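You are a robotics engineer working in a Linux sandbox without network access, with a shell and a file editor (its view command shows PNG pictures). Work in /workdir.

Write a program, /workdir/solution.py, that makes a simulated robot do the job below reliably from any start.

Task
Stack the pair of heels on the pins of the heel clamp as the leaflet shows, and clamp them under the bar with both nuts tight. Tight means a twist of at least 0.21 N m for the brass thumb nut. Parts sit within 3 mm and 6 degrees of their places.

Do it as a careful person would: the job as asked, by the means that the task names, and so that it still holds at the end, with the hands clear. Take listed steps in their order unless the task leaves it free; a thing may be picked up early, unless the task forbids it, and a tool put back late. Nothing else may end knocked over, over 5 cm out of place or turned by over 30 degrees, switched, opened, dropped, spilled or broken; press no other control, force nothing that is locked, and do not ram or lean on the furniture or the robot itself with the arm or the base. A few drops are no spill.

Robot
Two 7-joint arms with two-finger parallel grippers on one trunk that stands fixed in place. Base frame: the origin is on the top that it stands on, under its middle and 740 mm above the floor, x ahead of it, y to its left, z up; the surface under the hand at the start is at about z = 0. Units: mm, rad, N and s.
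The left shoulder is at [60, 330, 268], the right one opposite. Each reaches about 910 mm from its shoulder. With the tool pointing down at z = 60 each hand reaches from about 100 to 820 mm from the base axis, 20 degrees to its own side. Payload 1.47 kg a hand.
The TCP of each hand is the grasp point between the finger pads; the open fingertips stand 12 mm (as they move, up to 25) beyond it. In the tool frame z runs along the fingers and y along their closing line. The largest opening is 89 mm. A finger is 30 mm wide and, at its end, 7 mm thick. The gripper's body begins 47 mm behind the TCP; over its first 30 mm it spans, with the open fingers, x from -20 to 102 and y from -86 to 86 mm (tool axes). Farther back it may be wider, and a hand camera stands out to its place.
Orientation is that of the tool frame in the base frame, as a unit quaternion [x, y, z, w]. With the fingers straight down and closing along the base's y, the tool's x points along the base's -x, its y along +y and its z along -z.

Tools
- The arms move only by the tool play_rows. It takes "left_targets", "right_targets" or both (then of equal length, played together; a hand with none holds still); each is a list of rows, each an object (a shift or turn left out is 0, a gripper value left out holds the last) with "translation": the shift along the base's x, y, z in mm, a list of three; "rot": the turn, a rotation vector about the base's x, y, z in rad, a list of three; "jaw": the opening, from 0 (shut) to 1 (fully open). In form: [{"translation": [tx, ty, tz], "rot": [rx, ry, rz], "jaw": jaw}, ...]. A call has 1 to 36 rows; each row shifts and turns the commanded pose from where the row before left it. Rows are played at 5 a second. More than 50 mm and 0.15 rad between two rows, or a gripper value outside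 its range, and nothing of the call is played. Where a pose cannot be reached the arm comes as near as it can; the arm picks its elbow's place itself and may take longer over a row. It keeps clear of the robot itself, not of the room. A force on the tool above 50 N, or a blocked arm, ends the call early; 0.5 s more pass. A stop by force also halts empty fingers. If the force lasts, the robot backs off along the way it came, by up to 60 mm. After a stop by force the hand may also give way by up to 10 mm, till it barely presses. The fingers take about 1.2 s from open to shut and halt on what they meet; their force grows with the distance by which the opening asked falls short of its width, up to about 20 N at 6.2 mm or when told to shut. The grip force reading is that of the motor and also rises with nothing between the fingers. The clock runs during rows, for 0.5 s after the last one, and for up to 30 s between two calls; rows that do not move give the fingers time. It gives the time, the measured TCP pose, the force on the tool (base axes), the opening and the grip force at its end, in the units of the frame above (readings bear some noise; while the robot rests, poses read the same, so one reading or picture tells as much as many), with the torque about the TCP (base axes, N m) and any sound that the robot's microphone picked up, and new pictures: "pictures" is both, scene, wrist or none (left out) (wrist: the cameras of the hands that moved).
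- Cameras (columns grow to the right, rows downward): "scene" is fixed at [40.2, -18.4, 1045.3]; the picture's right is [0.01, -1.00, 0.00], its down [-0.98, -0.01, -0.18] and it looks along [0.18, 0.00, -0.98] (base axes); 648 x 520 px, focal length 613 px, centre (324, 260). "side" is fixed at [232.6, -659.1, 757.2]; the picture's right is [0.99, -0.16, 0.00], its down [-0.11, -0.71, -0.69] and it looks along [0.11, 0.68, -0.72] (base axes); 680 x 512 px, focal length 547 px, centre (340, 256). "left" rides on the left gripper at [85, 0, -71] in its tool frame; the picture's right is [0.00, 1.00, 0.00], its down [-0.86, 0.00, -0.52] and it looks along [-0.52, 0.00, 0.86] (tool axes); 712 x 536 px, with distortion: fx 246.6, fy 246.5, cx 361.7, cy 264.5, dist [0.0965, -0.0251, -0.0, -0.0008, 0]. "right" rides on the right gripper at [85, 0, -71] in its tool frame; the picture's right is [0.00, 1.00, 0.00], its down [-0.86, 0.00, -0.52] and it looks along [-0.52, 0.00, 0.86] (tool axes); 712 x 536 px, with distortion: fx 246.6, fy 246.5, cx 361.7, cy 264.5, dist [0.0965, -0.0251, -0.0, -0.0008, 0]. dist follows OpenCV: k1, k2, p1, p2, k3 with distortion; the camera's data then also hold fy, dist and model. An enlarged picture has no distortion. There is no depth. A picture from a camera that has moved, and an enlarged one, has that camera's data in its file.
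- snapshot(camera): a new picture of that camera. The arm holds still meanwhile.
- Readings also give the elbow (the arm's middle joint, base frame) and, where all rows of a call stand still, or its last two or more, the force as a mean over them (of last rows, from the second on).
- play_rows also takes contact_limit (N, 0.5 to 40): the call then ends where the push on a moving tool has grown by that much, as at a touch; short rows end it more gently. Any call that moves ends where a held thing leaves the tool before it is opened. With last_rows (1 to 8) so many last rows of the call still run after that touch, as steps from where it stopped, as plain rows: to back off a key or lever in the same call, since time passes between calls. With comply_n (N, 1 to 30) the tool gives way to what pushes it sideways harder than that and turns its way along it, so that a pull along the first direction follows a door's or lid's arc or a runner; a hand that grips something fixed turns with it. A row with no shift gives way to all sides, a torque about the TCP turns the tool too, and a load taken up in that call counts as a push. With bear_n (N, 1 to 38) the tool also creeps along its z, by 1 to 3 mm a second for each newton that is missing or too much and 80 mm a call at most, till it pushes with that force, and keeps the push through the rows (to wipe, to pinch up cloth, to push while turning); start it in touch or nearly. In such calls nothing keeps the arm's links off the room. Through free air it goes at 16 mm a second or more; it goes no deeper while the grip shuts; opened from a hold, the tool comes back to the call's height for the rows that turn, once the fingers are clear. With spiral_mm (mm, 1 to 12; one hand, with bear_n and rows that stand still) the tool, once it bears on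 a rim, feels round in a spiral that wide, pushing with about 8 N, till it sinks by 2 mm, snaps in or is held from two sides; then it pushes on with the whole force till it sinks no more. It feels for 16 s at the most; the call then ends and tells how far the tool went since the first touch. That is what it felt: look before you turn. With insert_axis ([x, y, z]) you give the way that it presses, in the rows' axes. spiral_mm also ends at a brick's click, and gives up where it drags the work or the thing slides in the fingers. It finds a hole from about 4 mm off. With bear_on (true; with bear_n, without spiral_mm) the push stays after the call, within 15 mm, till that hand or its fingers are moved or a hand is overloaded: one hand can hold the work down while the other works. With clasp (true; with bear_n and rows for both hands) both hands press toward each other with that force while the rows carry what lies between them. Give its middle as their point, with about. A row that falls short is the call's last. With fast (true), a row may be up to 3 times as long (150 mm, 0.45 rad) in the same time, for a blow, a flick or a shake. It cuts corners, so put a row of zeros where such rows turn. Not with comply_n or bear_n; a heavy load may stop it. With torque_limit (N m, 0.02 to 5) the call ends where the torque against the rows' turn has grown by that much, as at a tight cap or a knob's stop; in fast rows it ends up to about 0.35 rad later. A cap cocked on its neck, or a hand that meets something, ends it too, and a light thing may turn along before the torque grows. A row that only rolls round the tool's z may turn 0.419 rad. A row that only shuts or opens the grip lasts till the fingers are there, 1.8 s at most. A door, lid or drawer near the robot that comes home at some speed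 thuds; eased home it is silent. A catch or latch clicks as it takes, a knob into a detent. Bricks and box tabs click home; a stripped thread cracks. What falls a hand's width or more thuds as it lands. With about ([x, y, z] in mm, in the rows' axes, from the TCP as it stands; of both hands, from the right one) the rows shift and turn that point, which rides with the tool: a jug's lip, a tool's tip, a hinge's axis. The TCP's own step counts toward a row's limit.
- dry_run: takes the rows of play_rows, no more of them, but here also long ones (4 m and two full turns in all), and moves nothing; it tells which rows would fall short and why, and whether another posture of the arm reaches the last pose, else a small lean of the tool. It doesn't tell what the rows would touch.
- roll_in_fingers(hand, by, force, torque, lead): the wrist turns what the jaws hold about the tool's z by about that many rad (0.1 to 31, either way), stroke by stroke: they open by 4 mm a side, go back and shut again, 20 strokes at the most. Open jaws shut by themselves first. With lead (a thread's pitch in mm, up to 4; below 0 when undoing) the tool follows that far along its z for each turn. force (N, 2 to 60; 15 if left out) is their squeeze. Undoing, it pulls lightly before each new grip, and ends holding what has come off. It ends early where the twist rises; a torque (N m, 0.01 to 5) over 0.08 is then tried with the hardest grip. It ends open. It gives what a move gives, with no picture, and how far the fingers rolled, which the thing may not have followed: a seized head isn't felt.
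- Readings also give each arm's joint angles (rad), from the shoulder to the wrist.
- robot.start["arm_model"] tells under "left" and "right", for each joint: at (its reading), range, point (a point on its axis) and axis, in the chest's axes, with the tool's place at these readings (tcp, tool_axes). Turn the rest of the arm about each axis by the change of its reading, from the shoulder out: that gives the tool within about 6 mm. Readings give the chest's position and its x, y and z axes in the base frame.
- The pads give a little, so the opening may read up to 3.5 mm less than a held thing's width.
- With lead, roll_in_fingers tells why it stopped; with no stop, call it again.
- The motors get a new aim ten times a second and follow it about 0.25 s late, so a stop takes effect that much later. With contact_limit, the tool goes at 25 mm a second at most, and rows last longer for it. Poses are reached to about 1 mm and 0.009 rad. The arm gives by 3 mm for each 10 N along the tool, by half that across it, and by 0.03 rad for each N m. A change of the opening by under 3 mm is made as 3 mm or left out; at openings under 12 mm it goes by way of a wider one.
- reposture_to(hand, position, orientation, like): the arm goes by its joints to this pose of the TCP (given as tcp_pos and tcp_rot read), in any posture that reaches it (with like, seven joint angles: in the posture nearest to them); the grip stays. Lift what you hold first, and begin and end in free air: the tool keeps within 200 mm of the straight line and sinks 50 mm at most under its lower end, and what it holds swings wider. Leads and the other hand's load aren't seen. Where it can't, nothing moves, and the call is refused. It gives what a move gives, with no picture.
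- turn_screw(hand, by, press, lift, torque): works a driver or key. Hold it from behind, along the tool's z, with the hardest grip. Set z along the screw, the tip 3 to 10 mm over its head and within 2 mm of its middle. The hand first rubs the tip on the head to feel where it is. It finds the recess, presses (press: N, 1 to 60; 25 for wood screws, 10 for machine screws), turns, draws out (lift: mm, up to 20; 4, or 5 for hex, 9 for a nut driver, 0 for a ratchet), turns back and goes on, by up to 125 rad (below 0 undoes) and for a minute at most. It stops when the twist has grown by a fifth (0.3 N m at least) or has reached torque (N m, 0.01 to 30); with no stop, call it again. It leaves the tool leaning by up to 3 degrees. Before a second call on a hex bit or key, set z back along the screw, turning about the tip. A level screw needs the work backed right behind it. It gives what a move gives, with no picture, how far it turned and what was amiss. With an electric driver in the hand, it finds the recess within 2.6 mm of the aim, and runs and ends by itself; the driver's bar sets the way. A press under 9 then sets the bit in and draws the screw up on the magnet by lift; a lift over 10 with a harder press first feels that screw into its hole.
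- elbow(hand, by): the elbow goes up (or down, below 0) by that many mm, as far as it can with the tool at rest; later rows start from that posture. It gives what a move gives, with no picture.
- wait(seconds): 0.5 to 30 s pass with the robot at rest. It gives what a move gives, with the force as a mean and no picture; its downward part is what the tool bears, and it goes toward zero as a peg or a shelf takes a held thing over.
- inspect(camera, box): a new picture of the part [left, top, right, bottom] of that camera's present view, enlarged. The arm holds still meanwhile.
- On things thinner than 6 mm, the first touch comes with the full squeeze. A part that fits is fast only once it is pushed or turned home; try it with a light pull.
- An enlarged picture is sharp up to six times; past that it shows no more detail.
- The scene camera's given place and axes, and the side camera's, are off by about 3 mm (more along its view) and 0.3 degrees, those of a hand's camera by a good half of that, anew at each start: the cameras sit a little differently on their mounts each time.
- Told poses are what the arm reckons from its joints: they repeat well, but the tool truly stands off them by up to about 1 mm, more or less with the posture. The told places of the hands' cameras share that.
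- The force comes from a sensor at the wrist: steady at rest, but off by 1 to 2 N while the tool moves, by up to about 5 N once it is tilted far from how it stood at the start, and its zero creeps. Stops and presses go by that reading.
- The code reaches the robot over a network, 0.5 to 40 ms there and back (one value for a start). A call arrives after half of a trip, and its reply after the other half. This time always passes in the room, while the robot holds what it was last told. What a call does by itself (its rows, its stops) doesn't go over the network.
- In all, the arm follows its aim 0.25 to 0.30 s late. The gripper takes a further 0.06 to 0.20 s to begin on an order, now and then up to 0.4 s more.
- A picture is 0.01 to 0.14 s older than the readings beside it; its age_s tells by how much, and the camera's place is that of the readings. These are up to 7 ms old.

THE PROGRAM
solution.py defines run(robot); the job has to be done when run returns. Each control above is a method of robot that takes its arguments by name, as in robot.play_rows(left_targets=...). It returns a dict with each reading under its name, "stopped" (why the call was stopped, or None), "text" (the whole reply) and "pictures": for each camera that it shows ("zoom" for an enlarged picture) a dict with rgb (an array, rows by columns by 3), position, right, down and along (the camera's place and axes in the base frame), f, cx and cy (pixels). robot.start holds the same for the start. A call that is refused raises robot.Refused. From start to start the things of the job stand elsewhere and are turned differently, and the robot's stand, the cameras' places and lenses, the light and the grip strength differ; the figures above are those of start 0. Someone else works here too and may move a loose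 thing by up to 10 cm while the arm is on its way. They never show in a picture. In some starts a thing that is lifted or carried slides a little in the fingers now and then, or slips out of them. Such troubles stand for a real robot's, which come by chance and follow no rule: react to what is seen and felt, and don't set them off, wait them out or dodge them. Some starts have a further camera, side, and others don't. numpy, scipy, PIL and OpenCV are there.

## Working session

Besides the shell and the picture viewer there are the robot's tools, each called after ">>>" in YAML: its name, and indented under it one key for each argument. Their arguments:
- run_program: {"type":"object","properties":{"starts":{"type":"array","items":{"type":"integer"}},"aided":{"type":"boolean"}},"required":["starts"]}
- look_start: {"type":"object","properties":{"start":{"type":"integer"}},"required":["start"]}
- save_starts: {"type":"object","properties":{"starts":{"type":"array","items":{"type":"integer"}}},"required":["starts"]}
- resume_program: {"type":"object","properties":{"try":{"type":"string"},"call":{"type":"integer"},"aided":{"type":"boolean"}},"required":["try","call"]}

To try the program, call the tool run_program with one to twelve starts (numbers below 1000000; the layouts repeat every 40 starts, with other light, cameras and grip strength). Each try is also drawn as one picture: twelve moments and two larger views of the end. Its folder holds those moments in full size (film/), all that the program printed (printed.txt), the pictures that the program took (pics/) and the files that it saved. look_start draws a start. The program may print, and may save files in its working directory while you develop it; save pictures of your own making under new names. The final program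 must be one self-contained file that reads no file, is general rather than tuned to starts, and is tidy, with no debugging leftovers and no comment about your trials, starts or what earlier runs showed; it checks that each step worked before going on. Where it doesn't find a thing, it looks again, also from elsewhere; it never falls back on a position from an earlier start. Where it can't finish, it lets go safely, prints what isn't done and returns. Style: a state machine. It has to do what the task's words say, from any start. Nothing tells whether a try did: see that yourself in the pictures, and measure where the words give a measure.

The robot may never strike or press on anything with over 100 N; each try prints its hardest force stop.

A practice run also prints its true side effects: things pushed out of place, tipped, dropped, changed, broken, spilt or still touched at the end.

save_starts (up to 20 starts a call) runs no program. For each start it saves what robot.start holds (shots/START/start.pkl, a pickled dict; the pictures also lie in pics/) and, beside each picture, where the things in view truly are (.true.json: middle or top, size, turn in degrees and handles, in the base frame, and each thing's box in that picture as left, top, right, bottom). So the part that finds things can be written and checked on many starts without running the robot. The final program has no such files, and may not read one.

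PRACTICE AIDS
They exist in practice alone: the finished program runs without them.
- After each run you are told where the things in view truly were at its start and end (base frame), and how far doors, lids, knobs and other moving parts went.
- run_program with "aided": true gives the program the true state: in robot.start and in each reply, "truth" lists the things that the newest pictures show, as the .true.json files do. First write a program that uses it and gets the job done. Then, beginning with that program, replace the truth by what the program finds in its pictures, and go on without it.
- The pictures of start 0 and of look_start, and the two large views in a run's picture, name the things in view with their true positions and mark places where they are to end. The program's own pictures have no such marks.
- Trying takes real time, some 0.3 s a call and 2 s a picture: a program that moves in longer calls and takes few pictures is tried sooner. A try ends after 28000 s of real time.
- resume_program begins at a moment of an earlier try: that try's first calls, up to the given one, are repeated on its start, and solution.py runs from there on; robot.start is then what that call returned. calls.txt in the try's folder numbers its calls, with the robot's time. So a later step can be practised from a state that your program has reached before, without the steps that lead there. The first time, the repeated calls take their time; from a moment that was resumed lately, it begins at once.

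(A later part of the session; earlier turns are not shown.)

```bash
cd /workdir && cat src/f_arms.py src/g_find.py src/h_grips.py
```

```text
# --------------------------------------------------------------------------- the robot

class Setback(Exception):
    """A step did not go as it should have."""


# Upper arm upright, forearm raised, and the shoulder's bulge turned to the back.
PARKED = np.array([1.2, 0.0, -1.25, 1.3, 0.0, 2.35, 0.0])


def pointing_down(position, heading=0.0, lean=0.0):
    """A tool pose with the camera toward a heading, leaning about the fingers' closing line."""
    return pose(position, rotation(UP * heading) @ np.diag([1.0, -1.0, -1.0]) @ rotation((0, lean, 0)))


class Arms:
    """The robot's controls and cameras in terms of poses."""

    def __init__(self, robot):
        self.robot = robot
        self.readings = dict(robot.start)
        self.room = Room()
        self.room.take_in(np.vstack(arm_capsules("left", self.joints("left"))), 60.0)
        self.loads = {hand: None for hand in HANDS}
        self.camera_shifts = {hand: np.zeros(3) for hand in HANDS}
        self.aims = {hand: self.tool(hand) for hand in HANDS}
        self.lenses = {camera: (View(picture), self.mount(camera)) for camera, picture in robot.start["pictures"].items()}

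    def call(self, control, **arguments):
        try:
            reply = getattr(self.robot, control)(**arguments)
        except self.robot.Refused as refusal:
            raise Setback(f"{control} was refused: {refusal}") from refusal
        self.readings.update(reply)
        return reply

    def tool(self, hand):
        return pose(self.readings[hand + "_tcp_pos"], Rotation.from_quat(self.readings[hand + "_tcp_rot"]).as_matrix())

    def mount(self, camera):
        return self.tool(camera) if camera in HANDS else np.eye(4)

    def joints(self, hand):
        return np.array(self.readings[hand + "_joint angles"], float)

    def opening(self, hand):
        return float(self.readings[hand + "_opening"])

    def force(self, hand):
        return np.array(self.readings[hand + "_wrist_force"], float)

    def rows(self, hand, poses, opening=None):
        rows = [{"translation": (two[:3, 3] - one[:3, 3]).tolist(), "rot": rotation_vector(two @ inverse(one)).tolist()}
                for one, two in zip([self.aims[hand]] + poses, poses)]
        return rows if opening is None else [dict(row, jaw=float(np.clip(opening / FULL_OPENING, 0, 1))) for row in rows]

    def reaches(self, hand, poses):
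        """Whether the robot itself finds that it can run straight through poses."""
        return "short" not in self.call("dry_run", **{hand + "_targets": self.rows(hand, poses)})["text"]

    def play(self, hand, poses, opening=None, **limits):
        """Run the tool through poses, one a row.  Gives why it stopped early, or None."""
        for first in range(0, len(poses), 36):
            batch = poses[first:first + 36]
            stopped = self.call("play_rows", **{hand + "_targets": self.rows(hand, batch, opening)}, **limits)["stopped"]
            strayed = apart(self.tool(hand), batch[-1])[0] > 5
            self.aims[hand] = self.tool(hand) if stopped or strayed else batch[-1]
            if stopped or strayed:
                return stopped or "out of reach"
        return None

    def move(self, hand, target, step=25.0, opening=None):
        """Go straight through free air."""
        stopped = self.play(hand, between(self.aims[hand], target, step, 0.12), opening)
        if stopped:
            raise Setback(f"the {hand} hand did not get where it should ({stopped})")

    def feel(self, hand, target, limit=5.0, step=2.5):
        """Go straight and slowly till a touch.  Gives how far from the target the hand has ended."""
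        self.play(hand, between(self.aims[hand], target, step, 0.03), contact_limit=limit)
        return apart(self.tool(hand), target)[0]

    def grip(self, hand, opening):
        self.play(hand, [self.aims[hand]], opening)

    def planner(self, hand, other_joints=PARKED):
        return Planner(hand, self.room, other_joints, self.loads[hand])

    def is_parked(self, hand):
        return np.abs(self.joints(hand) - PARKED).max() < 0.3

    def rise(self, hand):
        """Lift the hand and its load straight up to the height at which they may travel."""
        points = finger_points(self.opening(hand))
        if self.loads[hand] is not None:
            points = np.vstack([points, self.loads[hand]])
        lacking = TRAVEL_HEIGHT + 10 - apply(self.tool(hand), points)[:, 2].min()
        if lacking > 5:
            self.move(hand, shifted(self.aims[hand], UP * lacking), 12.0)

    def travel(self, hand, goal):
        """Take an arm to a posture by a clear route."""
        self.rise(hand)
        planner = self.planner(hand, self.joints(OTHER[hand]))
        route = planner.route(self.joints(hand), goal)
        if route is None:
            raise Setback(f"there is no clear way for the {hand} arm")
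        for posture in route:
            for leg in planner.legs(self.joints(hand), posture):
                tool = tool_pose(hand, leg)
                reply = self.call("reposture_to", hand=hand, position=tool[:3, 3].tolist(), like=leg.tolist(),
                                  orientation=Rotation.from_matrix(tool[:3, :3]).as_quat().tolist())
                self.aims[hand] = self.tool(hand)
                if reply["stopped"] or apart(self.tool(hand), tool)[0] > 8:
                    raise Setback(f"the {hand} arm was stopped on its way ({reply['stopped']})")

    def park(self, hand):
        if not self.is_parked(hand):
            self.travel(hand, PARKED)

    def go(self, hand, posture):
        """Send one arm to work, with the other out of its way."""
        self.park(OTHER[hand])
        self.travel(hand, posture)

    def viewed(self, camera, picture):
        """A picture just taken, with the robot and the room as what may hide things in it."""
        a, b, radii = [TRUNK_A[:-1]], [TRUNK_B[:-1]], [TRUNK_R[:-1]]
        for hand in HANDS:
            kept = CAPSULE_LINK < (5 if hand == camera else 8)
            for column, values in zip((a, b, radii), (*arm_capsules(hand, self.joints(hand)), CAPSULE_R)):
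                column.append(values[kept])
        shift, solids = np.zeros(3), list(self.room.solids)
        if camera in HANDS:
            tool = self.tool(camera)
            shift = tool[:3, :3] @ self.camera_shifts[camera]
            solids += [solid.placed(tool) for solid in finger_solids(self.opening(camera))]
        return View(picture, shift, solids, [np.concatenate(column) for column in (a, b, radii)])

    def look(self, camera, points):
        """An enlarged picture of some points."""
        lens, mount = self.lenses[camera]
        places = np.clip(lens.project(apply(mount @ inverse(self.mount(camera)), points)), 0, lens.size)
        low, high = places.min(0), places.max(0)
        size = lens.size * np.clip(((high - low + 10) / lens.size).max(), 1 / 6, 1)
        corner = np.clip((low + high - size) / 2, 0, lens.size - size)
        box = [int(value) for value in (*corner, *(corner + size))]
        return self.viewed(camera, self.call("inspect", camera=camera, box=box)["pictures"]["zoom"])

    def calibrate(self, hand):
        """Find how a hand's camera sits on its mount, from where it sees the open fingertips."""
        if self.opening(hand) < FULL_OPENING - 1:
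            self.grip(hand, FULL_OPENING)
        tool = self.tool(hand)
        view = self.look(hand, apply(tool, FINGERTIPS.edges[:, 0] * 1.15))
        view.solids = []
        found = fit(FINGERTIPS, tool, view, (2.5, 2.5, 2.5, 0.002, 0.002, 0.003), 5.0)
        if found.support > 0.7:
            self.camera_shifts[hand] -= apply(inverse(tool), found.frame[:3, 3])
        return found.support > 0.7


# --------------------------------------------------------------------------- finding things

@dataclass(eq=False)
class Sighting:
    kind: Kind
    frame: np.ndarray
    score: float
    failed_grips: list = field(default_factory=list)

    @property
    def middle(self):
        return apply(self.frame, self.kind.middle)

    def solids(self):
        return self.kind.shape.placed_solids(self.frame)


def tint_share(view, kind, frame, solids=()):
    """The share of a thing's face that has its kind's colour."""
    points = kind.middle + (kind.high - kind.low) * 0.28 * np.random.default_rng(0).uniform(-1, 1, (40, 3))
    points = apply(frame, points)
    shown = view.shows(points, solids)
    return kind.tint(view.colours(points[None, shown])).mean() if shown.sum() >= 10 else 0.0


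def sightings_near(view, kind, centre, radius, solids=(), height=0.0):
    """The things of a kind that a picture seems to show about a place, the likeliest first."""
    found = []
    cell = max(kind.cell, view.pixel_size(np.r_[centre[:2], 0]))
    guesses = search(view, kind.shape, [shifted(rest, UP * height) for rest in kind.rests], centre, radius, cell, kind.tint)
    lean = 0.002 if kind in (CLAMP, *BOARDS) else 0.03 if kind is BAR else 0.12
    for score, guess in guesses[:4]:
        if score < 0.55 * guesses[0][0] or (kind in PARTS and tint_share(view, kind, guess, solids) < 0.4):
            continue
        result = fit(kind.shape, guess, view, (6, 6, 1.5 if lean < 0.01 else 5, lean, lean, 0.2), 2.5 * cell, solids)
        found.append(Sighting(kind, result.frame, result.support * min(1.0, 0.35 + result.seen)))
    return distinct(found)


def distinct(sightings):
    """The sightings by their scores, without those that a better one accounts for."""
    kept = []
    for one in sorted(sightings, key=lambda sighting: -sighting.score):
        if all(norm((one.middle - two.middle)[:2]) > min(one.kind.radius, two.kind.radius) for two in kept):
            kept.append(one)
    return kept


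def sightings_in(view, kind, low, high, solids=(), heights=(0.0,)):
    """The things of a kind that a picture seems to show in a part of the bench."""
    radius = 75.0 if kind.radius < 50 else 150.0
    counts = np.ceil((np.array(high) - low) / (2 * radius)).astype(int)
    tiles = itertools.product(*(a + (np.arange(n) + 0.5) * (b - a) / n for a, b, n in zip(low, high, counts)))
    return distinct([one for tile, height in itertools.product(tiles, heights)
                     for one in sightings_near(view, kind, np.array(tile), radius, solids, height)])


# --------------------------------------------------------------------------- grips

TIP_GAP = 1.5           # the fingertips stay this far above what a part lies on
RELEASE = 8.0           # the fingers open by this much to let go
MOST_TILT = 0.45        # a part that leans more has to be set upright first
HOVER = 100.0           # from this far off a part is examined
NUT_GRIP_WIDTH = 2 * WHEEL_RADIUS * np.cos(np.pi / 12)
WHEEL_MIDDLE = np.array([0.0, 0.0, (HUB_HEIGHT + NUT_HEIGHT) / 2])
BODY_POINTS = np.vstack([box_points((-36, -55, -120), (36, 55, -46)), box_points((-70, -20, -118), (-60, 20, -78)),
                         box_points((70, -22, -95), (110, 22, -60))])


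@dataclass
class Grip:
    held: np.ndarray    # the part's pose in the tool frame
    width: float
    cost: float

    def tool(self, frame):
        """The tool's pose with the part at a pose."""
        return frame @ inverse(self.held)


def grip_at(middle, heading, lean, slide, width, cost, up=UP, floor=0.0):
    """A grip about a point of a part, as deep as it may be without going below a floor along up."""
    tool = pointing_down(middle, heading, lean) @ pose((slide, 0, 0))
    height = (apply(tool, finger_points(width)) @ up).min() - floor
    return Grip(inverse(tool @ pose((0, 0, (TIP_GAP - height) / (tool[:3, 2] @ up)))), width, cost)


def upright_grips(kind, floor=0.0, steep=False):
    """The grips on a part that lies the right way up, the best first; steep ones serve only to move it aside."""
    if kind is NUT:
        lines = [(WHEEL_MIDDLE, heading, NUT_GRIP_WIDTH, 0.0) for heading in (np.arange(12) + 0.5) * np.pi / 6]
        stances = ((0.2, 0, 1.2), (0.35, 2, 2.2), (0.5, 4, 3.5))
    elif kind is BAR:
        offsets = ((8, 0.0), (25, 1.5), (-15, 2.0)) + steep * ((55, 3.0), (-55, 3.0), (80, 4.0), (-80, 4.0), (105, 5.0), (-105, 5.0))
        lines = [((side * offset, 0, BAR_HEIGHT / 2), heading, BAR_WIDTH, cost)
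                 for heading, side in ((0, 1), (np.pi, -1)) for offset, cost in offsets]
        stances = ((0.17, 0, 1.5), (0.35, 0, 3.0))
    else:
        length, width = (kind.high - kind.low)[1::-1]
        lines = [((0, kind.middle[1], LAYER / 2), heading, length, 0.0) for heading in (0, np.pi)]
        lines += [((0, -2, LAYER / 2), heading, width, 0.7) for heading in (np.pi / 2, -np.pi / 2)]
        stances = ((0, 7, 0.9), (0.17, 5, 1.5), (0.35, 7, 3.0), (0.5, 9, 4.5)) + steep * ((0.65, 10, 5.0), (0.8, 10, 6.0))
    stances = [(0, 0, 0.0)] + [(way * lean, way * slide, cost) for way in (1, -1) for lean, slide, cost in stances]
    grips = [grip_at(middle, heading, lean, slide, width, cost + more, floor=floor)
             for middle, heading, width, cost in lines for lean, slide, more in stances]
    return sorted(grips, key=lambda grip: grip.cost)


def righting_grips(frame):
    """The grips on a nut that has fallen over: across its wheel, with the closing line level."""
    up, tilt = frame[2, :3], tilt_of(frame)
    heading = np.arctan2(up[1], up[0])
    floor = (NUT.shape.corners() @ up).min()
    return [grip_at(WHEEL_MIDDLE, heading + turn, -way * (tilt - share), 0, NUT_GRIP_WIDTH, 2 * share, up, floor)
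            for share in (0.0, 0.25, 0.5, 0.75) if share < tilt for turn, way in ((0, 1), (np.pi, -1))]


def hand_is_clear(tool, openings, solids):
    """Whether the gripper has room at a pose, at each opening and on its last stretch there."""
    fingers = np.vstack([finger_points(opening) for opening in openings])
    fingers = apply(tool, np.vstack([fingers, fingers - 12 * UP]))
    body = apply(tool, BODY_POINTS)
    return (fingers[:, 2].min() > -0.5 and body[:, 2].min() > 15
            and all(solid.gap(fingers, 2.5).min() > -0.5 and solid.gap(body).min() > 8 for solid in solids))


def load_points(kind, held):
    counts = np.ceil((kind.high - kind.low) / 60).astype(int) + 1
    return apply(held, list(itertools.product(*map(np.linspace, kind.low, kind.high, counts))))


def carrying_pose(kind, grip, tool):
    """The pose straight above a tool pose at which the hand and its part clear everything on the bench."""
    points = apply(tool, np.vstack([finger_points(grip.width), load_points(kind, grip.held)]))
    return shifted(tool, UP * max(TRAVEL_HEIGHT + 12 - points[:, 2].min(), 20.0))


def departure(kind, grip, tool):
    """The poses by which a hand leaves with a part: up off what it lies on, then back along the fingers."""
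    lifted = shifted(tool, UP * 10)
    return [lifted, lifted @ pose(UP * (carrying_pose(kind, grip, tool) - lifted)[2, 3] / tool[2, 2])]


def levelled(frame, about):
    """A frame turned upright by the shortest way."""
    return turned(frame, unit(np.cross(frame[:3, 2], UP)) * tilt_of(frame), about)


def resting_goals(part, grip, spots):
    """Costs and poses for setting a part down upright, or nearly so, on one of some spots (cost, place, turn)."""
    goals = []
    level = grip.tool(levelled(part.frame, part.middle))
    lean = np.arccos(np.clip(-level[2, 2], -1, 1))
    for (cost, spot, turn), tilt in itertools.product(spots, (0.0, 0.2, 0.4, 0.55)):
        if tilt == 0 or (tilt < lean and part.kind is NUT):
            tool = turned(level, unit(np.cross(UP, level[:3, 2])) * tilt, part.middle)
            tool = turned(tool, UP * turn, part.middle)
            frame = tool @ grip.held
            lowest = min(part.kind.shape.corners(frame)[:, 2].min(), apply(tool, finger_points(grip.width))[:, 2].min() - 1)
            goals.append((cost + 6 * tilt, shifted(frame, spot - np.r_[apply(frame, part.kind.middle)[:2], lowest])))
    return sorted(goals, key=lambda goal: goal[0])


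@dataclass
class Placing:
    """How a hand brings a part that it holds down to a goal."""
    goal: np.ndarray
    run: Run
    cost: float


def plan_placing(room, hand, kind, grip, goals, solids, near, budget=np.inf):
    """The cheapest way to one of some goals (pairs of a cost and a pose of the part), or None."""
    planner, best = Planner(hand, room, PARKED, load_points(kind, grip.held)), None
    for cost, goal in goals:
        tool = grip.tool(goal)
        if cost + 0.4 < budget and hand_is_clear(tool, (grip.width, grip.width + RELEASE), solids):
            run = planner.run([carrying_pose(kind, grip, tool), tool], near)
            if run is not None and cost + run.cost < budget:
                best, budget = Placing(goal, run, cost + run.cost), min(cost + run.cost, cost + 1.2)
    return best


@dataclass
class Plan:
    """How a hand takes up a part so that it can bring it to a goal."""
    hand: str
    grip: Grip
    opening: float
    run: Run
    cost: float


def plan_transfer(arms, part, grips, goals, solids):
    """The cheapest plan that takes a part by one of some grips to one of goals(grip), or None."""
    best = None
    for grip, hand in itertools.product(sorted(grips, key=lambda grip: grip.cost), HANDS):
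        cost = grip.cost + (0.0 if arms.is_parked(OTHER[hand]) else 0.6)
        budget = np.inf if best is None else best.cost
        if cost + 0.9 > budget or any(by == hand and is_near(grip.held, held, 2.0, 0.08) for by, held in part.failed_grips):
            continue
        tool = grip.tool(part.frame)
        margin = next((gap for gap in (14, 10, 7) if hand_is_clear(tool, (grip.width, grip.width + gap), solids)), None)
        if margin is None:
            continue
        run = Planner(hand, arms.room, PARKED).run([tool @ pose(-HOVER * UP), tool, *departure(part.kind, grip, tool)],
                                                   None if arms.is_parked(hand) else arms.joints(hand))
        if run is None:
            continue
        cost += run.cost + (14 - margin) / 6
        placing = plan_placing(arms.room, hand, part.kind, grip, goals(grip), solids, run.last, budget - cost)
        if placing is not None:
            best = Plan(hand, grip, grip.width + margin, run, cost + placing.cost)
    return best


@dataclass
class Stroke:
    """How a hand turns a nut: clockwise from a heading through an angle, leaning as its grip does."""
    hand: str
    grip: Grip
    yaw: float
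    angle: float
    cost: float


def plan_strokes(room, seat):
    """The best stroke of each hand for a nut on its way down to a seat, the best first."""
    step, count = np.pi / 12, 18
    strokes = []
    for hand in HANDS:
        planner, best = Planner(hand, room, PARKED), None
        for grip in upright_grips(NUT, floor=1.5):
            if abs(wrap(np.arctan2(*inverse(grip.held)[1::-1, 0]) - step)) > 0.1:
                continue
            if best is not None and best.cost < grip.cost + 1.5:
                break
            for yaw in np.arange(12) * 2 * step:
                tools = [grip.tool(flat_pose(*seat[:3, 3], yaw - k * step)) for k in range(count + 1)]
                costs, _, gaps = planner.runs([shifted(tools[0], UP * 60), shifted(tools[0], UP * 30)] + tools)
                for cost, row in zip(costs, gaps[:, 2:]):
                    reach = int((row >= LEAST_GAP + 2).sum()) - 1
                    if reach >= 2:
                        total = (grip.cost + cost + crowding(row[:reach + 1]) + 16 / np.maximum(np.arange(reach + 1), 0.1))
                        if best is None or total.min() < best.cost:
                            best = Stroke(hand, grip, yaw, total.argmin() * step, total.min())
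        strokes += [best] if best else []
    return sorted(strokes, key=lambda stroke: stroke.cost)
```

```bash
cd /workdir && cat src/i_bench.py dev/rec.py dev/resume.py dev/sf.py dev/vis.py dev/sub.py build.sh
```

```text
# --------------------------------------------------------------------------- the bench

LEAST_SUPPORT = 0.62
STATIONS = tuple(flat_pose(side * STATION_X, 0, PLATE_TOP) for side in (1, -1))

# The leaflet's steps in their order: what goes on, and its seats in the clamp's frame.
STEPS = (*((kind, [shifted(station, UP * LAYER * layer) for station in STATIONS])
           for layer, kind in enumerate(HEELS)),
         (BAR, [flat_pose(0, 0, POST_TOP)]),
         (NUT, [flat_pose(side * STUD_X, 0, POST_TOP + BAR_HEIGHT) for side in (1, -1)]))


def surroundings(kind, frame, margin):
    return apply(frame, box_points(kind.low - margin * np.array([1, 1, 0.3]), kind.high + margin * np.array([1, 1, 0.3])))


def turned_like(kind, frame, model):
    """Of the poses in which a thing looks the same, the one that is turned most like a model."""
    period = {BAR: np.pi, NUT: np.pi / 6}.get(kind, 2 * np.pi)
    turn = yaw_of(inverse(frame) @ model)
    return frame @ flat_pose(0, 0, 0, turn - wrap(turn, period))


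def best_fit(kind, guesses, view, spread, solids, axes=np.eye(3), enough=0.9):
    """The best of the fits from some guesses; a fit that is borne out well enough ends the search."""
    best = Fit(guesses[0])
    for guess in guesses:
        found = fit(kind.shape, guess, view, spread, 5.0, solids, axes)
        found = fit(kind.shape, found.frame, view, spread, 2.0, solids, axes)
        best = max(best, found, key=lambda one: one.support)
        if best.support > enough:
            break
    return best


def measured(thing, view, solids):
    """A fit of a thing that lies about where it was sighted, level or propped up on something."""
    kind, frame, middle = thing.kind, thing.frame, thing.middle
    if kind not in PARTS:
        return best_fit(kind, [frame], view, (8, 8, 1.5, 0.004, 0.004, 0.05), solids)
    if kind is NUT:
        rests = [shifted(rest, UP * (middle[2] - 15)) for rest in kind.rests]
        guesses = [guess for _, guess in search(view, kind.shape, rests, middle, 14, 0.8, None, 8)[:8]]
    else:
        tilts = [side * 0.1 * frame[:3, 1] for side in (1, -1)] if kind is BAR else np.c_[circle(0.22, count=6), np.zeros(6)]
        guesses = [turned(levelled(frame, middle), tilt, middle) for tilt in (np.zeros(3), *tilts)]
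    return best_fit(kind, [frame] + guesses, view, (6, 6, 6, 0.15, 0.15, 0.15), solids)


class Bench:
    """What is known to lie on the bench and to sit on the clamp."""

    def __init__(self, arms):
        self.arms = arms
        self.things = []
        self.mounted = []       # (kind, seat) of each part on the clamp
        self.middle = -130.0    # the y of the work place, in front of the leaflet

    def sighted(self, *kinds):
        return [thing for thing in self.things if thing.kind in kinds]

    @property
    def clamp(self):
        return self.sighted(CLAMP)[0]

    def missing(self, kind):
        return kind.count - len(self.sighted(kind)) - sum(mounted is kind for mounted, _ in self.mounted)

    def next_step(self):
        """The first kind of part that still has open seats, and those seats."""
        for kind, seats in STEPS:
            seats = [seat for seat in seats if not any(seat is taken for _, taken in self.mounted)]
            if seats:
                return kind, seats
        return None, []

    def assembly(self):
        """The clamp's shape with what is mounted on it."""
        shape = Shape().add(CLAMP.shape, np.eye(4), 1.0)
        for kind, seat in self.mounted:
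            shape.add(kind.shape, seat, 0.0 if kind is NUT else 0.4)
        return shape

    def solids(self, *left_out):
        solids = []
        for thing in self.things:
            if thing not in left_out:
                solids += self.assembly().placed_solids(thing.frame) if thing.kind is CLAMP else thing.solids()
        return solids

    def screens(self, *left_out):
        """The solids that may hide something."""
        return self.solids(*left_out, *self.sighted(*BOARDS))

    def is_new(self, one):
        """Whether a sighting is not just a known thing, or a mark on the clamp, seen as something else."""
        if one.kind not in PARTS:
            return all(norm(one.middle - two.middle) > 100 for two in self.sighted(CLAMP, *BOARDS))
        solids = [solid for part in self.sighted(*PARTS) for solid in part.solids()]
        for clamp in self.sighted(CLAMP):
            solids += [solid for kind, seat in self.mounted for solid in kind.shape.placed_solids(clamp.frame @ seat)]
            if one.kind is WIDE and any(apart(one.frame, clamp.frame @ station)[0] < 15 for station in STATIONS):
                return False
        return all(solid.gap(one.middle) > 0 for solid in solids)

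    def measure(self, camera, thing):
        """Bring a thing's pose up to date from a close picture.  Gives whether the picture bears it out."""
        view = self.arms.look(camera, surroundings(thing.kind, thing.frame, 15))
        screens = self.screens(thing)
        found = measured(thing, view, screens)
        if found.support < LEAST_SUPPORT or found.seen < 0.4:
            return False
        if thing.kind in HEELS and tint_share(view, thing.kind, found.frame, screens) < 0.4:
            return False
        thing.frame, thing.score = turned_like(thing.kind, found.frame, thing.frame), found.support
        return True

    def scan(self, camera, low, high, kinds=(CLAMP, *BOARDS, *PARTS), heights=(0.0,)):
        """Look over a part of the bench for missing things, and then closely at each that seems to be there."""
        view = self.arms.look(camera, box_points((*low, 0), (*high, 0)))
        for kind in filter(self.missing, kinds):
            least = 0.55 if kind in BOARDS else 0.42
            for one in sightings_in(view, kind, low, high, self.screens(), heights)[:kind.count + 2]:
                if self.missing(kind) and one.score > least and self.is_new(one):
                    if self.measure(camera, one) and self.is_new(one):
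                        self.things.append(one)
        self.arms.room.take_in(np.array([thing.middle for thing in self.things] + [np.zeros(3)]), 200.0)

    def overlook(self, place, height, headings):
        """Bring a hand's camera over a place, from the first heading that allows it.  Gives that hand, or None."""
        arms = self.arms
        hands = [hand for hand in HANDS if arms.loads[hand] is not None] or HANDS
        for back, heading in itertools.product((0, 70, 140), headings):
            tool = pointing_down((*place + back * np.array([np.cos(heading), np.sin(heading)]), height), heading)
            runs = {hand: arms.planner(hand).run([tool], arms.joints(hand)) for hand in hands}
            costs = {hand: run.cost + 0.5 * arms.is_parked(hand) for hand, run in runs.items() if run}
            if costs:
                hand = min(costs, key=costs.get)
                arms.go(hand, runs[hand].first)
                return hand
        return None

    def survey(self, offsets=(-290, 0, 290), x=320.0, headings=(0.0, 0.6, -0.6)):
        """Bring a camera over one stretch of the bench after another; yields the camera and the stretch."""
        for y in self.middle + np.array(offsets):
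            hand = self.overlook(np.array([x, y]), 300.0, headings)
            if hand is not None:
                yield hand, (x - 270, y - 200), (x + 180, y + 200)

    def outlooks(self, place):
        """Like survey: first about a place, if one is given, and then over all the bench from other sides."""
        if place is not None:
            for turn in (0.0, 1.3, -1.3):
                hand = self.overlook(place, 230.0, turn + np.array([0.0, 0.5, -0.5]))
                if hand is not None:
                    yield hand, place - 150, place + 150
        yield from self.survey((150, -150, -450, 400), 260.0)
        for hand in HANDS:
            if self.arms.loads[hand] is None:
                self.arms.park(hand)
        for camera, y, x in itertools.product(sorted(set(self.arms.lenses) - set(HANDS)), (-300, 0, 300, -600), (350, 50)):
            yield camera, (x - 150, self.middle + y - 150), (x + 150, self.middle + y + 150)
        yield from self.survey((-290, 0, 290), 300.0, (1.2, -1.2, 0.6, -0.6))

    def locate_clamp(self, view, screens=()):
        """Bring the clamp's pose up to date from a picture.  Gives whether the picture bears it out."""
        found = fit(self.assembly(), self.clamp.frame, view, (3, 3, 1.5, 0.003, 0.003, 0.02), 3.0, screens)
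        if found.support > LEAST_SUPPORT:
            self.clamp.frame = found.frame
        return found.support > LEAST_SUPPORT

    def free_spots(self, part):
        """Costs, places and turns at which a part has room about it, on the bench or on a board."""
        spots = np.array(list(itertools.product(np.arange(180, 400, 20.0), self.middle + np.arange(-380, 381, 20.0), [4.0])))
        from_robot = np.min([norm(spots[:, :2] - (60, y)) for y in (-330, 0, 330)], 0)
        outline = (load_points(part.kind, levelled(part.frame, part.middle)) - part.middle) * (1, 1, 0)
        solids, chosen = self.screens(part) + self.arms.room.solids, []
        for turn in (0, 0.8, -0.8, 1.6, -1.6, np.pi):
            points = spots[:, None] + outline @ rotation(UP * turn).T
            room = np.min([solid.gap(points + UP * height).min(1) for solid in solids for height in (0, 8)], 0)
            places = spots * (1, 1, 0)
            for board in self.sighted(*BOARDS):
                gaps = (np.abs(apply(inverse(board.frame), points)) - board.kind.high)[..., :2].max(2)
                on_board = gaps.max(1) < 0
                room = np.minimum(room, np.where(on_board, 99, gaps.min(1)))
                places[on_board, 2] = LAYER
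            costs = (norm(spots - part.middle) / 400 + abs(turn) / 4 + np.maximum(240 - from_robot, 0) / 30
                     + np.maximum(40 - room, 0) / 20 + 99 * (room < 18))
            for _ in range(3):
                best = costs.argmin()
                if costs[best] < 99:
                    chosen.append((costs[best], places[best], turn))
                costs = costs + 99 * (norm(spots - spots[best]) < 70)
        return chosen


import pickle as _pk, time as _tm, traceback as _tb
np.set_printoptions(precision=2,suppress=True,linewidth=170)
_LOG=open('log.txt','w')
def P(*a): print(*a,file=_LOG,flush=True)
def show(f): return np.r_[f[:3,3],np.degrees(yaw_of(f)),np.degrees(tilt_of(f))]
_N=[0];_C=[0]
_viewed=Arms.viewed
def _rec(self,camera,picture):
    v=_viewed(self,camera,picture);_N[0]+=1;v.n=_N[0]
    pic=dict(picture);pic['rgb']=cv2.imencode('.png',pic['rgb'])[1]
    _pk.dump(dict(camera=camera,pic=pic,shift=v.eye-picture['position'],solids=[(s.outline,s.bottom,s.top,s.frame) for s in v.solids],capsules=v.capsules,tool=self.tool(camera) if camera in HANDS else None,opening=self.opening(camera) if camera in HANDS else None),open(f'v{v.n:03d}.pkl','wb'))
    return v
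Arms.viewed=_rec
_call=Arms.call
def _lcall(self,control,**a):
    try: r=_call(self,control,**a)
    except Setback as e:
        P('   refused',e);raise
    if control!='dry_run':_C[0]+=1
    if control=='inspect':return r
    h=a.get('hand') or ('left' if 'left_targets' in a else 'right')
    if control=='dry_run':
        if 'short' in r['text']:P('   dry',r['text'][:200])
        return r
    rows=a.get(h+'_targets');R=self.readings
    extra={k:(round(v,3) if isinstance(v,float) else v) for k,v in a.items() if k not in('left_targets','right_targets','hand','position','like','orientation')}
    d=''
    if rows: d=f"n{len(rows)} d{np.sum([x['translation'] for x in rows],0)} r{np.degrees(np.sum([x['rot'] for x in rows],0)).round(1)}"+(f" jaw{rows[-1]['jaw']*89:.0f}" if 'jaw' in rows[-1] else '')
    snd=[l for l in r['text'].split('\n') if not l.startswith(('left_','right_','chest','time_s','truth')) and 'joints allow' not in l]
    P(f"   c{_C[0]} t{R['time_s']} {control[:4]} {h[0]} {d} {extra or ''} -> {R[h+'_tcp_pos']} F{R[h+'_wrist_force']} T{R[h+'_torque']} o{R[h+'_opening']} g{R[h+'_finger_force']}",' | '.join(snd)[:330])
    return r
Arms.call=_lcall
_FITS=[]
def _wrapfit(name):
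    f=globals()[name]
    def g(kind,guesses,view,*a,**k):
        r=f(kind,guesses,view,*a,**k);views=[view];P(f'   fit {kind.name} v{[v.n for v in views]} {show(r.frame)} sup{r.support:.2f} seen{r.seen:.2f} moved{r.frame[:3,3]-guesses[0][:3,3]} {np.degrees(apart(r.frame,guesses[0])[1]):.1f}')
        _FITS.append((kind.name,[v.n for v in views],guesses[0],r.frame,r.support));_pk.dump(_FITS,open('fits.pkl','wb'))
        return r
    globals()[name]=g
_wrapfit('best_fit')
_fit=fit
def fit(shape,guess,view,*a,**k):
    r=_fit(shape,guess,view,*a,**k);views=[view]
    if not any(shape is K.shape for K in (CLAMP,*BOARDS,*PARTS)):
        P(f'   fit {"fingers" if shape is FINGERTIPS else "assembly"} v{[v.n for v in views]} {show(r.frame)} sup{r.support:.2f} seen{r.seen:.2f} moved{r.frame[:3,3]-guess[:3,3]} {np.degrees(apart(r.frame,guess)[1]):.2f}')
        _FITS.append(('fingers' if shape is FINGERTIPS else 'assembly',[v.n for v in views],guess,r.frame,r.support))
    return r
_NAMED={'kind:'+k.name+str(i):k for i,k in enumerate((CLAMP,*BOARDS,*PARTS))}
_NAMED.update({f'seat{i}{j}':s for i,(k,ss) in enumerate(STEPS) for j,s in enumerate(ss)})
_CLASSES={k:v for k,v in globals().items() if isinstance(v,type) and v.__module__==__name__}
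class _Pk(_pk.Pickler):
    def persistent_id(s,o):
        if o is s.robot:return 'robot'
        if isinstance(o,type):return 'class:'+o.__name__ if _CLASSES.get(o.__name__) is o else None
        return next((k for k,v in _NAMED.items() if v is o),None)
class _Un(_pk.Unpickler):
    def persistent_load(s,k): return s.robot if k=='robot' else _CLASSES[k[6:]] if k.startswith('class:') else _NAMED[k]
def _save(job,name):
    for v,_ in job.arms.lenses.values(): v.levels=None
    job.arms.readings.pop('pictures',None)
    with open(f's{_C[0]:04d}_{name}.pkl','wb') as f:
        p=_Pk(f);p.robot=job.arms.robot;p.dump((job,_C[0]))
def restore(robot,data):
    import io,base64
    u=_Un(io.BytesIO(base64.b64decode(data)));u.robot=robot;job,_C[0]=u.load();return job
STATE_NAMES='prepare survey search choose examine grasp carry align insert check set_down engage run_down tighten inspect_work recover finish give_up'.split()
def _wrapstate(name):
    f=getattr(Job,name)
    def g(self,*a):
        t=_tm.process_time();p=self.part
        P(f"== {name} c{_C[0]} t{self.arms.readings['time_s']} cpu{t:.0f}",p and p.kind.name,(f'{self.plan.hand} grip{self.plan.grip.cost:.1f} cost{self.plan.cost:.1f}{" ASIDE"*self.aside}' if name=='examine' else ''))
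        try:_save(self,name)
        except Exception as e:P('save failed',e)
        try:return f(self,*a)
        except Setback as e:
            P('!! Setback',e);raise
    g.__name__=name;setattr(Job,name,g)
for _n in STATE_NAMES:
    if hasattr(Job,_n):_wrapstate(_n)
# usage: resume.py RUN CALL [script]  -> builds solution.py that restores the Job saved at that call
import sys,glob,base64,subprocess
run,call=sys.argv[1],int(sys.argv[2])
f=sorted(glob.glob(f'/workdir/runs/{run}/s{call:04d}_*.pkl'),key=lambda p:__import__('os').path.getmtime(p))[-1];state=f.split(f's{call:04d}_')[1][:-4]
body=open(sys.argv[3]).read() if len(sys.argv)>3 else f"def main(job): job.run(job.{state})\n"
open('/tmp/res.py','w').write(f"\n\n{body}\n\ndef run(robot):\n    job=restore(robot,{base64.b64encode(open(f,'rb').read())!r})\n    main(job)\n")
subprocess.run(['/workdir/build.sh','dev/rec.py','/tmp/res.py']);print(f,state)
from vis import *
# usage: sf.py run cols n1 n2 ...   draws the logged fit on each view
run=sys.argv[1];F=load(f'runs/{run}/fits.pkl');K={k.name:k for k in (CLAMP,*PARTS)};K['assembly']=CLAMP;ims=[]
for n in sys.argv[3:]:
    v=getview(f'runs/{run}/v{int(n):03d}.pkl');im=v.rgb[:,:,::-1].copy()
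    for name,ns,g,f,s in F:
        if ns[-1]==int(n) and name in K and not n.startswith('0'): draw(v,K[name].shape,f,im)
    cv2.putText(im,n,(5,25),0,.9,(255,255,0),2);ims.append(im)
c=int(sys.argv[2]);w=min(712,1800//c);mont(ims,'view/a.png',c,w,w*3//4)
import sys;sys.path.insert(0,'/workdir/dev')
from core import *
import pickle,time,glob
from truth import truth
from mont import mont
np.set_printoptions(precision=2,suppress=True,linewidth=170)
def draw(view,shape,frame,im=None,col=(0,255,0),solids=(),scale=1):
    if im is None: im=cv2.resize(np.clip(view.levels[0],0,255).astype(np.uint8)[:,:,::-1].copy(),None,fx=scale,fy=scale,interpolation=cv2.INTER_CUBIC)
    p,t,w=shape.seen_edges(frame,view.eye); ok=view.shows(p,solids)
    for a,b,k in zip(view.project(p-t*.3),view.project(p+t*.3),ok):
        if a[0]>-1000 and b[0]>-1000: cv2.line(im,tuple(np.rint((a*scale-.5)*16).astype(int).tolist()),tuple(np.rint((b*scale-.5)*16).astype(int).tolist()),col if k else (0,0,255),1,cv2.LINE_AA,4)
    return im
def show(f): return np.r_[f[:3,3],np.degrees(yaw_of(f)),np.degrees(tilt_of(f))]
def load(p): return pickle.load(open(p,'rb'))
def getview(path):
    d=load(path);pic=d['pic'];pic['rgb']=cv2.imdecode(pic['rgb'],1)
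    v=View(pic,d['shift'],[Solid(*s) for s in d['solids']],d['capsules']);v.tool=d['tool'];v.camera=d['camera'];v.opening=d['opening'];v.rgb=pic['rgb'];return v
def sub(path, old, new):
    s=open(path).read(); assert s.count(old)==1,(path,old,s.count(old)); open(path,'w').write(s.replace(old,new))
#!/bin/bash
# usage: build.sh [extra dev file]
cd /workdir; cat src/[a-y]_*.py > dev/core.py
if [ -n "$1" ]; then cat dev/core.py "$@" > solution.py; else cat dev/core.py src/z_run.py > solution.py; fi
```

```bash
cd /workdir && grep -n "rubber tip" runs/012_start26/log.txt | head -20; awk '/== examine.*rubber tip/{f=1} f' runs/012_start26/log.txt | head -75 | cut -c1-260
```

```text
9:   fit rubber tip v[10] [ 178.78 -117.13   -0.37   82.77    0.23] sup0.98 seen1.00 moved[-1.76  1.47 -3.02] 1.1
10:   fit rubber tip v[11] [ 261.52 -208.08    8.22  178.27    0.24] sup0.98 seen1.00 moved[ 0.69 -0.1   1.65] 0.3
215:== examine c166 t238.2 cpu47 rubber tip left grip0.0 cost1.5
221:   fit rubber tip v[67] [ 262.81 -208.02    8.59  178.33    0.2 ] sup0.95 seen1.00 moved[1.29 0.06 0.37] 0.3
223:   fit rubber tip v[68] [ 263.01 -208.04    8.46  178.35    0.23] sup0.93 seen1.00 moved[ 0.2  -0.02 -0.13] 0.1
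224:== grasp c174 t248.3 cpu47 rubber tip 
230:== carry c179 t256.9 cpu47 rubber tip 
233:== align c181 t262.7 cpu47 rubber tip 
234:   fit rubber tip v[69] [293.41  35.    92.21  13.81   2.96] sup0.84 seen0.71 moved[ 4.33  0.65 -4.17] 2.9
238:   fit rubber tip v[71] [288.97  32.82  46.42  13.25   0.19] sup0.79 seen0.73 moved[0.01 0.31 0.19] 0.3
240:== insert c187 t265.2 cpu48 rubber tip 
245:== check c191 t271.3 cpu48 rubber tip 
246:   fit rubber tip v[73] [286.6   31.83  42.82  12.23   9.94] sup0.87 seen1.00 moved[-2.23 -0.7   2.7 ] 10.1
247:== choose c192 t271.3 cpu49 rubber tip 
248:== examine c192 t271.3 cpu50 rubber tip left grip0.0 cost1.2
252:   fit rubber tip v[74] [288.23  32.3   43.24  11.98  10.22] sup0.80 seen1.00 moved[1.63 0.47 0.42] 0.4
254:   fit rubber tip v[75] [287.92  32.58  42.63  12.18  10.  ] sup0.87 seen0.97 moved[-0.31  0.29 -0.61] 0.6
255:== grasp c198 t281.2 cpu51 rubber tip 
261:== carry c203 t290.1 cpu51 rubber tip 
264:== align c205 t292.5 cpu52 rubber tip 
== examine c166 t238.2 cpu47 rubber tip left grip0.0 cost1.5
   c167 t241.1 repo r   -> [392.5, -119.1, 277.4] F[0.2, -0.2, 0.2] T[0.03, 0.06, 0.02] o57.5 g0.0 
   c168 t242.8 repo r   -> [367.5, -345.5, 474.3] F[0.2, -0.1, 0.2] T[0.03, 0.09, 0.02] o57.5 g0.0 
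   c169 t244.2 repo l   -> [411.4, 115.5, 430.4] F[-0.3, -0.2, 0.0] T[0.02, -0.05, -0.01] o60.5 g0.0 
   c170 t246.2 repo l   -> [261.4, -207.7, 131.9] F[0.0, -0.3, 0.0] T[0.05, 0.01, -0.01] o60.5 g0.1 
   c171 t247.0 play l n1 d[0. 0. 0.] r[0. 0. 0.] jaw62  -> [261.4, -207.4, 132.8] F[0.3, -0.5, 0.2] T[0.07, 0.04, -0.01] o60.5 g0.0 
   fit rubber tip v[67] [ 262.81 -208.02    8.59  178.33    0.2 ] sup0.95 seen1.00 moved[1.29 0.06 0.37] 0.3
   c173 t248.3 play l n3 d[  1.62  -0.28 -60.89] r[-0.1  0.2  0. ]  -> [262.5, -207.7, 71.3] F[0.3, -0.2, 0.2] T[0.02, 0.06, -0.02] o60.5 g0.2 
   fit rubber tip v[68] [ 263.01 -208.04    8.46  178.35    0.23] sup0.93 seen1.00 moved[ 0.2  -0.02 -0.13] 0.1
== grasp c174 t248.3 cpu47 rubber tip 
   c175 t249.3 play l n1 d[ 0.19  0.06 -4.13] r[-0.1  0.   0. ]  -> [263.2, -207.5, 67.9] F[0.0, 0.0, 0.1] T[0.0, 0.01, -0.01] o60.5 g0.1 
   c176 t252.3 play l n12 d[ -0.12  -0.07 -34.  ] r[ 0. -0.  0.] {'contact_limit': 5.0} -> [263.5, -208.1, 33.7] F[0.1, -0.4, 0.5] T[0.06, 0.01, -0.01] o60.5 g0.0 
   c177 t254.2 play l n1 d[0. 0. 0.] r[0. 0. 0.] jaw0  -> [263.4, -208.2, 33.9] F[-0.1, -0.2, 1.0] T[0.04, -0.01, -0.01] o46.0 g21.0 
   c178 t254.9 play l n1 d[ 0.  0. 10.] r[0. 0. 0.]  -> [263.0, -207.6, 43.6] F[0.3, -0.1, -0.1] T[0.02, 0.05, -0.01] o46.0 g20.6 
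   c179 t256.9 play l n7 d[ 0.27  0.16 77.67] r[0. 0. 0.]  -> [262.9, -207.5, 121.9] F[0.2, -0.3, -0.1] T[0.06, 0.03, -0.01] o46.0 g20.8 
== carry c179 t256.9 cpu47 rubber tip 
   c180 t258.3 repo r   -> [367.5, -345.7, 474.2] F[0.3, 0.0, 0.1] T[0.03, 0.11, 0.03] o57.5 g0.0 
   c181 t262.7 repo l   -> [289.1, 34.2, 120.8] F[0.0, 0.0, 0.0] T[-0.01, 0.0, -0.01] o46.0 g21.0 
== align c181 t262.7 cpu47 rubber tip 
   fit rubber tip v[69] [293.41  35.    92.21  13.81   2.96] sup0.84 seen0.71 moved[ 4.33  0.65 -4.17] 2.9
   fit assembly v[70] [246.7   22.79   0.49  13.09   0.09] sup0.71 seen0.75 moved[ 1.04 -1.39  0.2 ] 0.05
   c184 t263.8 play l n1 d[-2.55 -1.68  4.02] r[-1.1  2.7 -0.7]  -> [285.9, 32.9, 123.9] F[0.3, -0.4, -0.5] T[0.06, 0.05, -0.01] o46.0 g21.3 
   c185 t265.2 play l n4 d[  0.     0.   -48.72] r[-0.  0. -0.]  -> [286.0, 32.5, 75.0] F[0.1, -0.4, -0.2] T[0.07, 0.02, -0.02] o46.0 g20.3 
   fit rubber tip v[71] [288.97  32.82  46.42  13.25   0.19] sup0.79 seen0.73 moved[0.01 0.31 0.19] 0.3
   fit assembly v[72] [246.69  22.99   0.49  13.08   0.11] sup0.75 seen0.73 moved[-0.02  0.2  -0.  ] 0.04
== insert c187 t265.2 cpu48 rubber tip 
   c188 t266.8 play l n1 d[ 0.02 -0.02 -2.16] r[-0.2  0.2 -0.3]  -> [286.1, 32.2, 73.3] F[-0.1, -0.3, 0.2] T[0.04, -0.01, -0.01] o46.0 g21.0 
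   c189 t268.7 play l n6 d[ 0.   0.  -8.3] r[0. 0. 0.] {'contact_limit': 9.0} -> [285.8, 32.2, 68.7] F[-0.2, -0.3, 0.9] T[0.09, 0.02, -0.01] o46.0 g20.3 stopped in row 6 (left hand): the force on the tool changed by as much as was asked; the commanded pose now
   c190 t269.9 play l n1 d[0. 0. 0.] r[0. 0. 0.] jaw56  -> [285.8, 32.2, 68.6] F[0.1, -0.5, 0.1] T[0.08, 0.02, -0.01] o55.7 g0.2 
   c191 t271.3 play l n4 d[ 0.    0.   47.99] r[0. 0. 0.]  -> [285.7, 32.6, 117.2] F[0.3, -0.2, 0.1] T[0.03, 0.04, -0.01] o55.7 g0.0 
== check c191 t271.3 cpu48 rubber tip 
   fit rubber tip v[73] [286.6   31.83  42.82  12.23   9.94] sup0.87 seen1.00 moved[-2.23 -0.7   2.7 ] 10.1
== choose c192 t271.3 cpu49 rubber tip 
== examine c192 t271.3 cpu50 rubber tip left grip0.0 cost1.2
   c193 t273.7 repo r   -> [367.5, -345.7, 474.2] F[0.3, -0.1, 0.0] T[0.05, 0.12, 0.02] o57.5 g0.1 
   c194 t278.1 repo l   -> [291.5, 10.9, 165.1] F[0.0, 0.0, -0.1] T[0.0, 0.01, -0.01] o55.7 g0.1 
   c195 t279.1 play l n1 d[0. 0. 0.] r[0. 0. 0.] jaw62  -> [291.5, 10.9, 165.0] F[0.0, 0.1, 0.1] T[-0.01, 0.01, -0.01] o61.6 g0.1 
   fit rubber tip v[74] [288.23  32.3   43.24  11.98  10.22] sup0.80 seen1.00 moved[1.63 0.47 0.42] 0.4
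   c197 t281.2 play l n3 d[ -0.99  10.56 -60.43] r[ 0.1  0.  -0.2]  -> [290.0, 21.3, 104.8] F[0.2, -0.5, 0.5] T[0.07, 0.04, -0.01] o61.6 g0.1 
   fit rubber tip v[75] [287.92  32.58  42.63  12.18  10.  ] sup0.87 seen0.97 moved[-0.31  0.29 -0.61] 0.6
== grasp c198 t281.2 cpu51 rubber tip 
   c199 t282.9 play l n1 d[-0.02  1.31 -4.51] r[-0.3  0.4  0.2]  -> [290.2, 22.8, 100.4] F[0.0, -0.5, 0.4] T[0.05, 0.0, -0.02] o61.6 g0.1 
   c200 t285.8 play l n12 d[ -1.5    5.71 -33.48] r[ 0. -0. -0.] {'contact_limit': 5.0} -> [289.1, 28.4, 66.4] F[-0.1, -0.2, 0.2] T[0.03, -0.01, -0.01] o61.6 g0.1 
   c201 t287.8 play l n1 d[0. 0. 0.] r[0. 0. 0.] jaw0  -> [289.0, 28.5, 67.1] F[0.2, -0.2, 0.5] T[0.02, 0.04, 0.0] o46.0 g20.9 
   c202 t288.5 play l n1 d[ 0.  0. 10.] r[0. 0. 0.]  -> [289.0, 28.6, 77.1] F[-0.1, -0.3, -0.3] T[0.04, -0.01, -0.02] o46.0 g20.7 
   c203 t290.1 play l n5 d[ 2.13 -8.14 47.7 ] r[0. 0. 0.]  -> [290.9, 20.0, 124.3] F[0.0, -0.3, 0.0] T[0.04, 0.01, -0.02] o46.0 g21.3 
== carry c203 t290.1 cpu51 rubber tip 
   c204 t291.5 repo r   -> [367.5, -345.7, 474.2] F[0.2, 0.1, -0.1] T[0.02, 0.11, 0.04] o57.5 g0.0 
   c205 t292.5 repo l   -> [289.3, 33.2, 120.0] F[0.3, -0.4, 0.0] T[0.06, 0.04, -0.02] o46.0 g21.4 
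== align c205 t292.5 cpu52 rubber tip 
   fit rubber tip v[76] [287.22  33.16  92.26  12.74   2.67] sup0.84 seen0.71 moved[-2.12 -0.09 -3.32] 2.7
   fit assembly v[77] [248.25  23.73   0.66  13.16   0.11] sup0.70 seen0.62 moved[1.56 0.73 0.17] 0.19
   c208 t294.2 play l n3 d[  2.72   0.82 -44.8 ] r[-0.5 -2.5  0.4]  -> [291.8, 34.1, 75.3] F[0.2, -0.3, -0.2] T[0.04, 0.03, -0.02] o46.0 g21.1 
   fit rubber tip v[78] [290.32  33.6   47.49  13.07   0.3 ] sup0.75 seen0.71 moved[-0.61 -0.2  -0.01] 0.2
   fit assembly v[79] [247.82  23.61   0.69  13.14   0.18] sup0.76 seen0.69 moved[-0.43 -0.12  0.03] 0.08
== insert c210 t294.2 cpu53 rubber tip 
   c211 t296.0 play l n1 d[ 0.19  0.11 -2.01] r[-0.1 -0.1  0.1]  -> [292.0, 33.5, 73.6] F[0.3, -0.5, 0.1] T[0.07, 0.06, -0.01] o46.0 g20.9 
   c212 t298.1 play l n6 d[ 0.   0.  -8.3] r[0. 0. 0.] {'contact_limit': 9.0} -> [292.2, 33.5, 68.3] F[0.2, -0.3, 1.1] T[0.09, 0.06, -0.01] o46.0 g21.2 stopped in row 6 (left hand): the force on the tool changed by as much as was asked; the commanded pose now 
!! Setback the rubber tip did not go down to its seat
== recover c212 t298.1 cpu53 rubber tip 
   c213 t299.7 play l n5 d[ 0.    0.   53.68] r[0. 0. 0.]  -> [292.1, 34.1, 121.6] F[0.4, -0.4, -0.3] T[0.06, 0.06, -0.01] o46.0 g21.4 
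== carry c213 t299.7 cpu53 rubber tip 
   c214 t301.0 repo r   -> [367.5, -345.7, 474.2] F[0.3, -0.1, 0.0] T[0.04, 0.11, 0.02] o57.5 g0.1 
   c215 t301.8 repo l   -> [291.9, 34.0, 123.4] F[0.0, -0.6, -0.1] T[0.08, 0.0, -0.02] o46.0 g21.5 
== align c215 t301.8 cpu53 rubber tip 
   fit rubber tip v[80] [290.76  33.45  95.75  13.18   0.11] sup0.82 seen0.71 moved[0.34 0.01 0.16] 0.3
   fit assembly v[81] [247.58  23.41   0.65  13.15   0.25] sup0.72 seen0.63 moved[-0.24 -0.2  -0.04] 0.08
   c218 t303.6 play l n4 d[ -0.05  -0.1  -48.48] r[ 0.1  0.2 -0. ]  -> [292.3, 34.8, 75.6] F[-0.1, -0.2, -0.2] T[0.03, 0.0, -0.01] o46.0 g21.6 
   fit rubber tip v[82] [290.78  34.46  47.7   12.91   0.39] sup0.72 seen0.72 moved[-0.38  0.15 -0.24] 0.5
   fit assembly v[83] [247.65  23.72   0.54  13.12   0.3 ] sup0.74 seen0.70 moved[ 0.07  0.31 -0.11] 0.07
== insert c220 t303.6 cpu54 rubber tip 
   c221 t305.2 play l n1 d[ 0.34  0.16 -1.91] r[-0.  -0.3  0.2]  -> [292.5, 34.5, 73.8] F[0.3, -0.5, 0.1] T[0.07, 0.04, -0.01] o46.0 g21.1 
   c222 t306.9 play l n6 d[ 0.   0.  -8.3] r[0. 0. 0.] {'contact_limit': 9.0} -> [292.6, 34.2, 68.0] F[-1.4, 2.3, 7.7] T[0.08, 0.21, -0.06] o46.0 g21.6 
   c223 t308.3 play l n1 d[0. 0. 0.] r[0. 0. 0.] jaw56  -> [292.5, 34.3, 67.9] F[0.4, -0.5, 0.0] T[0.06, 0.06, -0.01] o55.7 g0.0 
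   c224 t309.9 play l n5 d[ 0.    0.   48.82] r[0. 0. 0.]  -> [292.5, 34.4, 113.8] F[0.3, 0.0, 0.4] T[0.01, 0.04, -0.02] o55.7 g0.1 
```

```bash
cd /workdir/dev && python sf.py 012_start26 3 69 069 71 73 073 76 2>&1 | tail -3; cd .. ; python - <<'E'
import cv2
im=cv2.imread('/workdir/dev/view/a.png') if __import__('os').path.exists('/workdir/dev/view/a.png') else None
print(None if im is None else im.shape)
E
ls view dev | head -80
```

```text
    def load(p): return pickle.load(open(p,'rb'))
                                    ~~~~^^^^^^^^
FileNotFoundError: [Errno 2] No such file or directory: 'runs/012_start26/fits.pkl'
None
dev:
bund.py
col.py
core.py
d2.py
dims.py
fake.py
fing.py
fing2.py
hull.py
kin0.py
kin1.py
lib0.py
mont.py
montage.py
p1.py
p2.py
plan.py
rec.py
resume.py
sf.py
shape1.py
sub.py
sv.py
t1.py
t10.py
t11.py
t2.py
t3.py
t4.py
t5.py
t6.py
t7.py
t8.py
t9.py
truth.py
tw.py
v1.py
v2.py
v3.py
v4.py
vis.py

view:
a.png
b.png
left.png
m0.png
m1.png
m2.png
m3.png
plan.png
right.png
```

```bash
cd /workdir && python dev/sf.py 012_start26 3 69 069 071 73 073 76 2>&1 | tail -3
```

```text
(no output)
```

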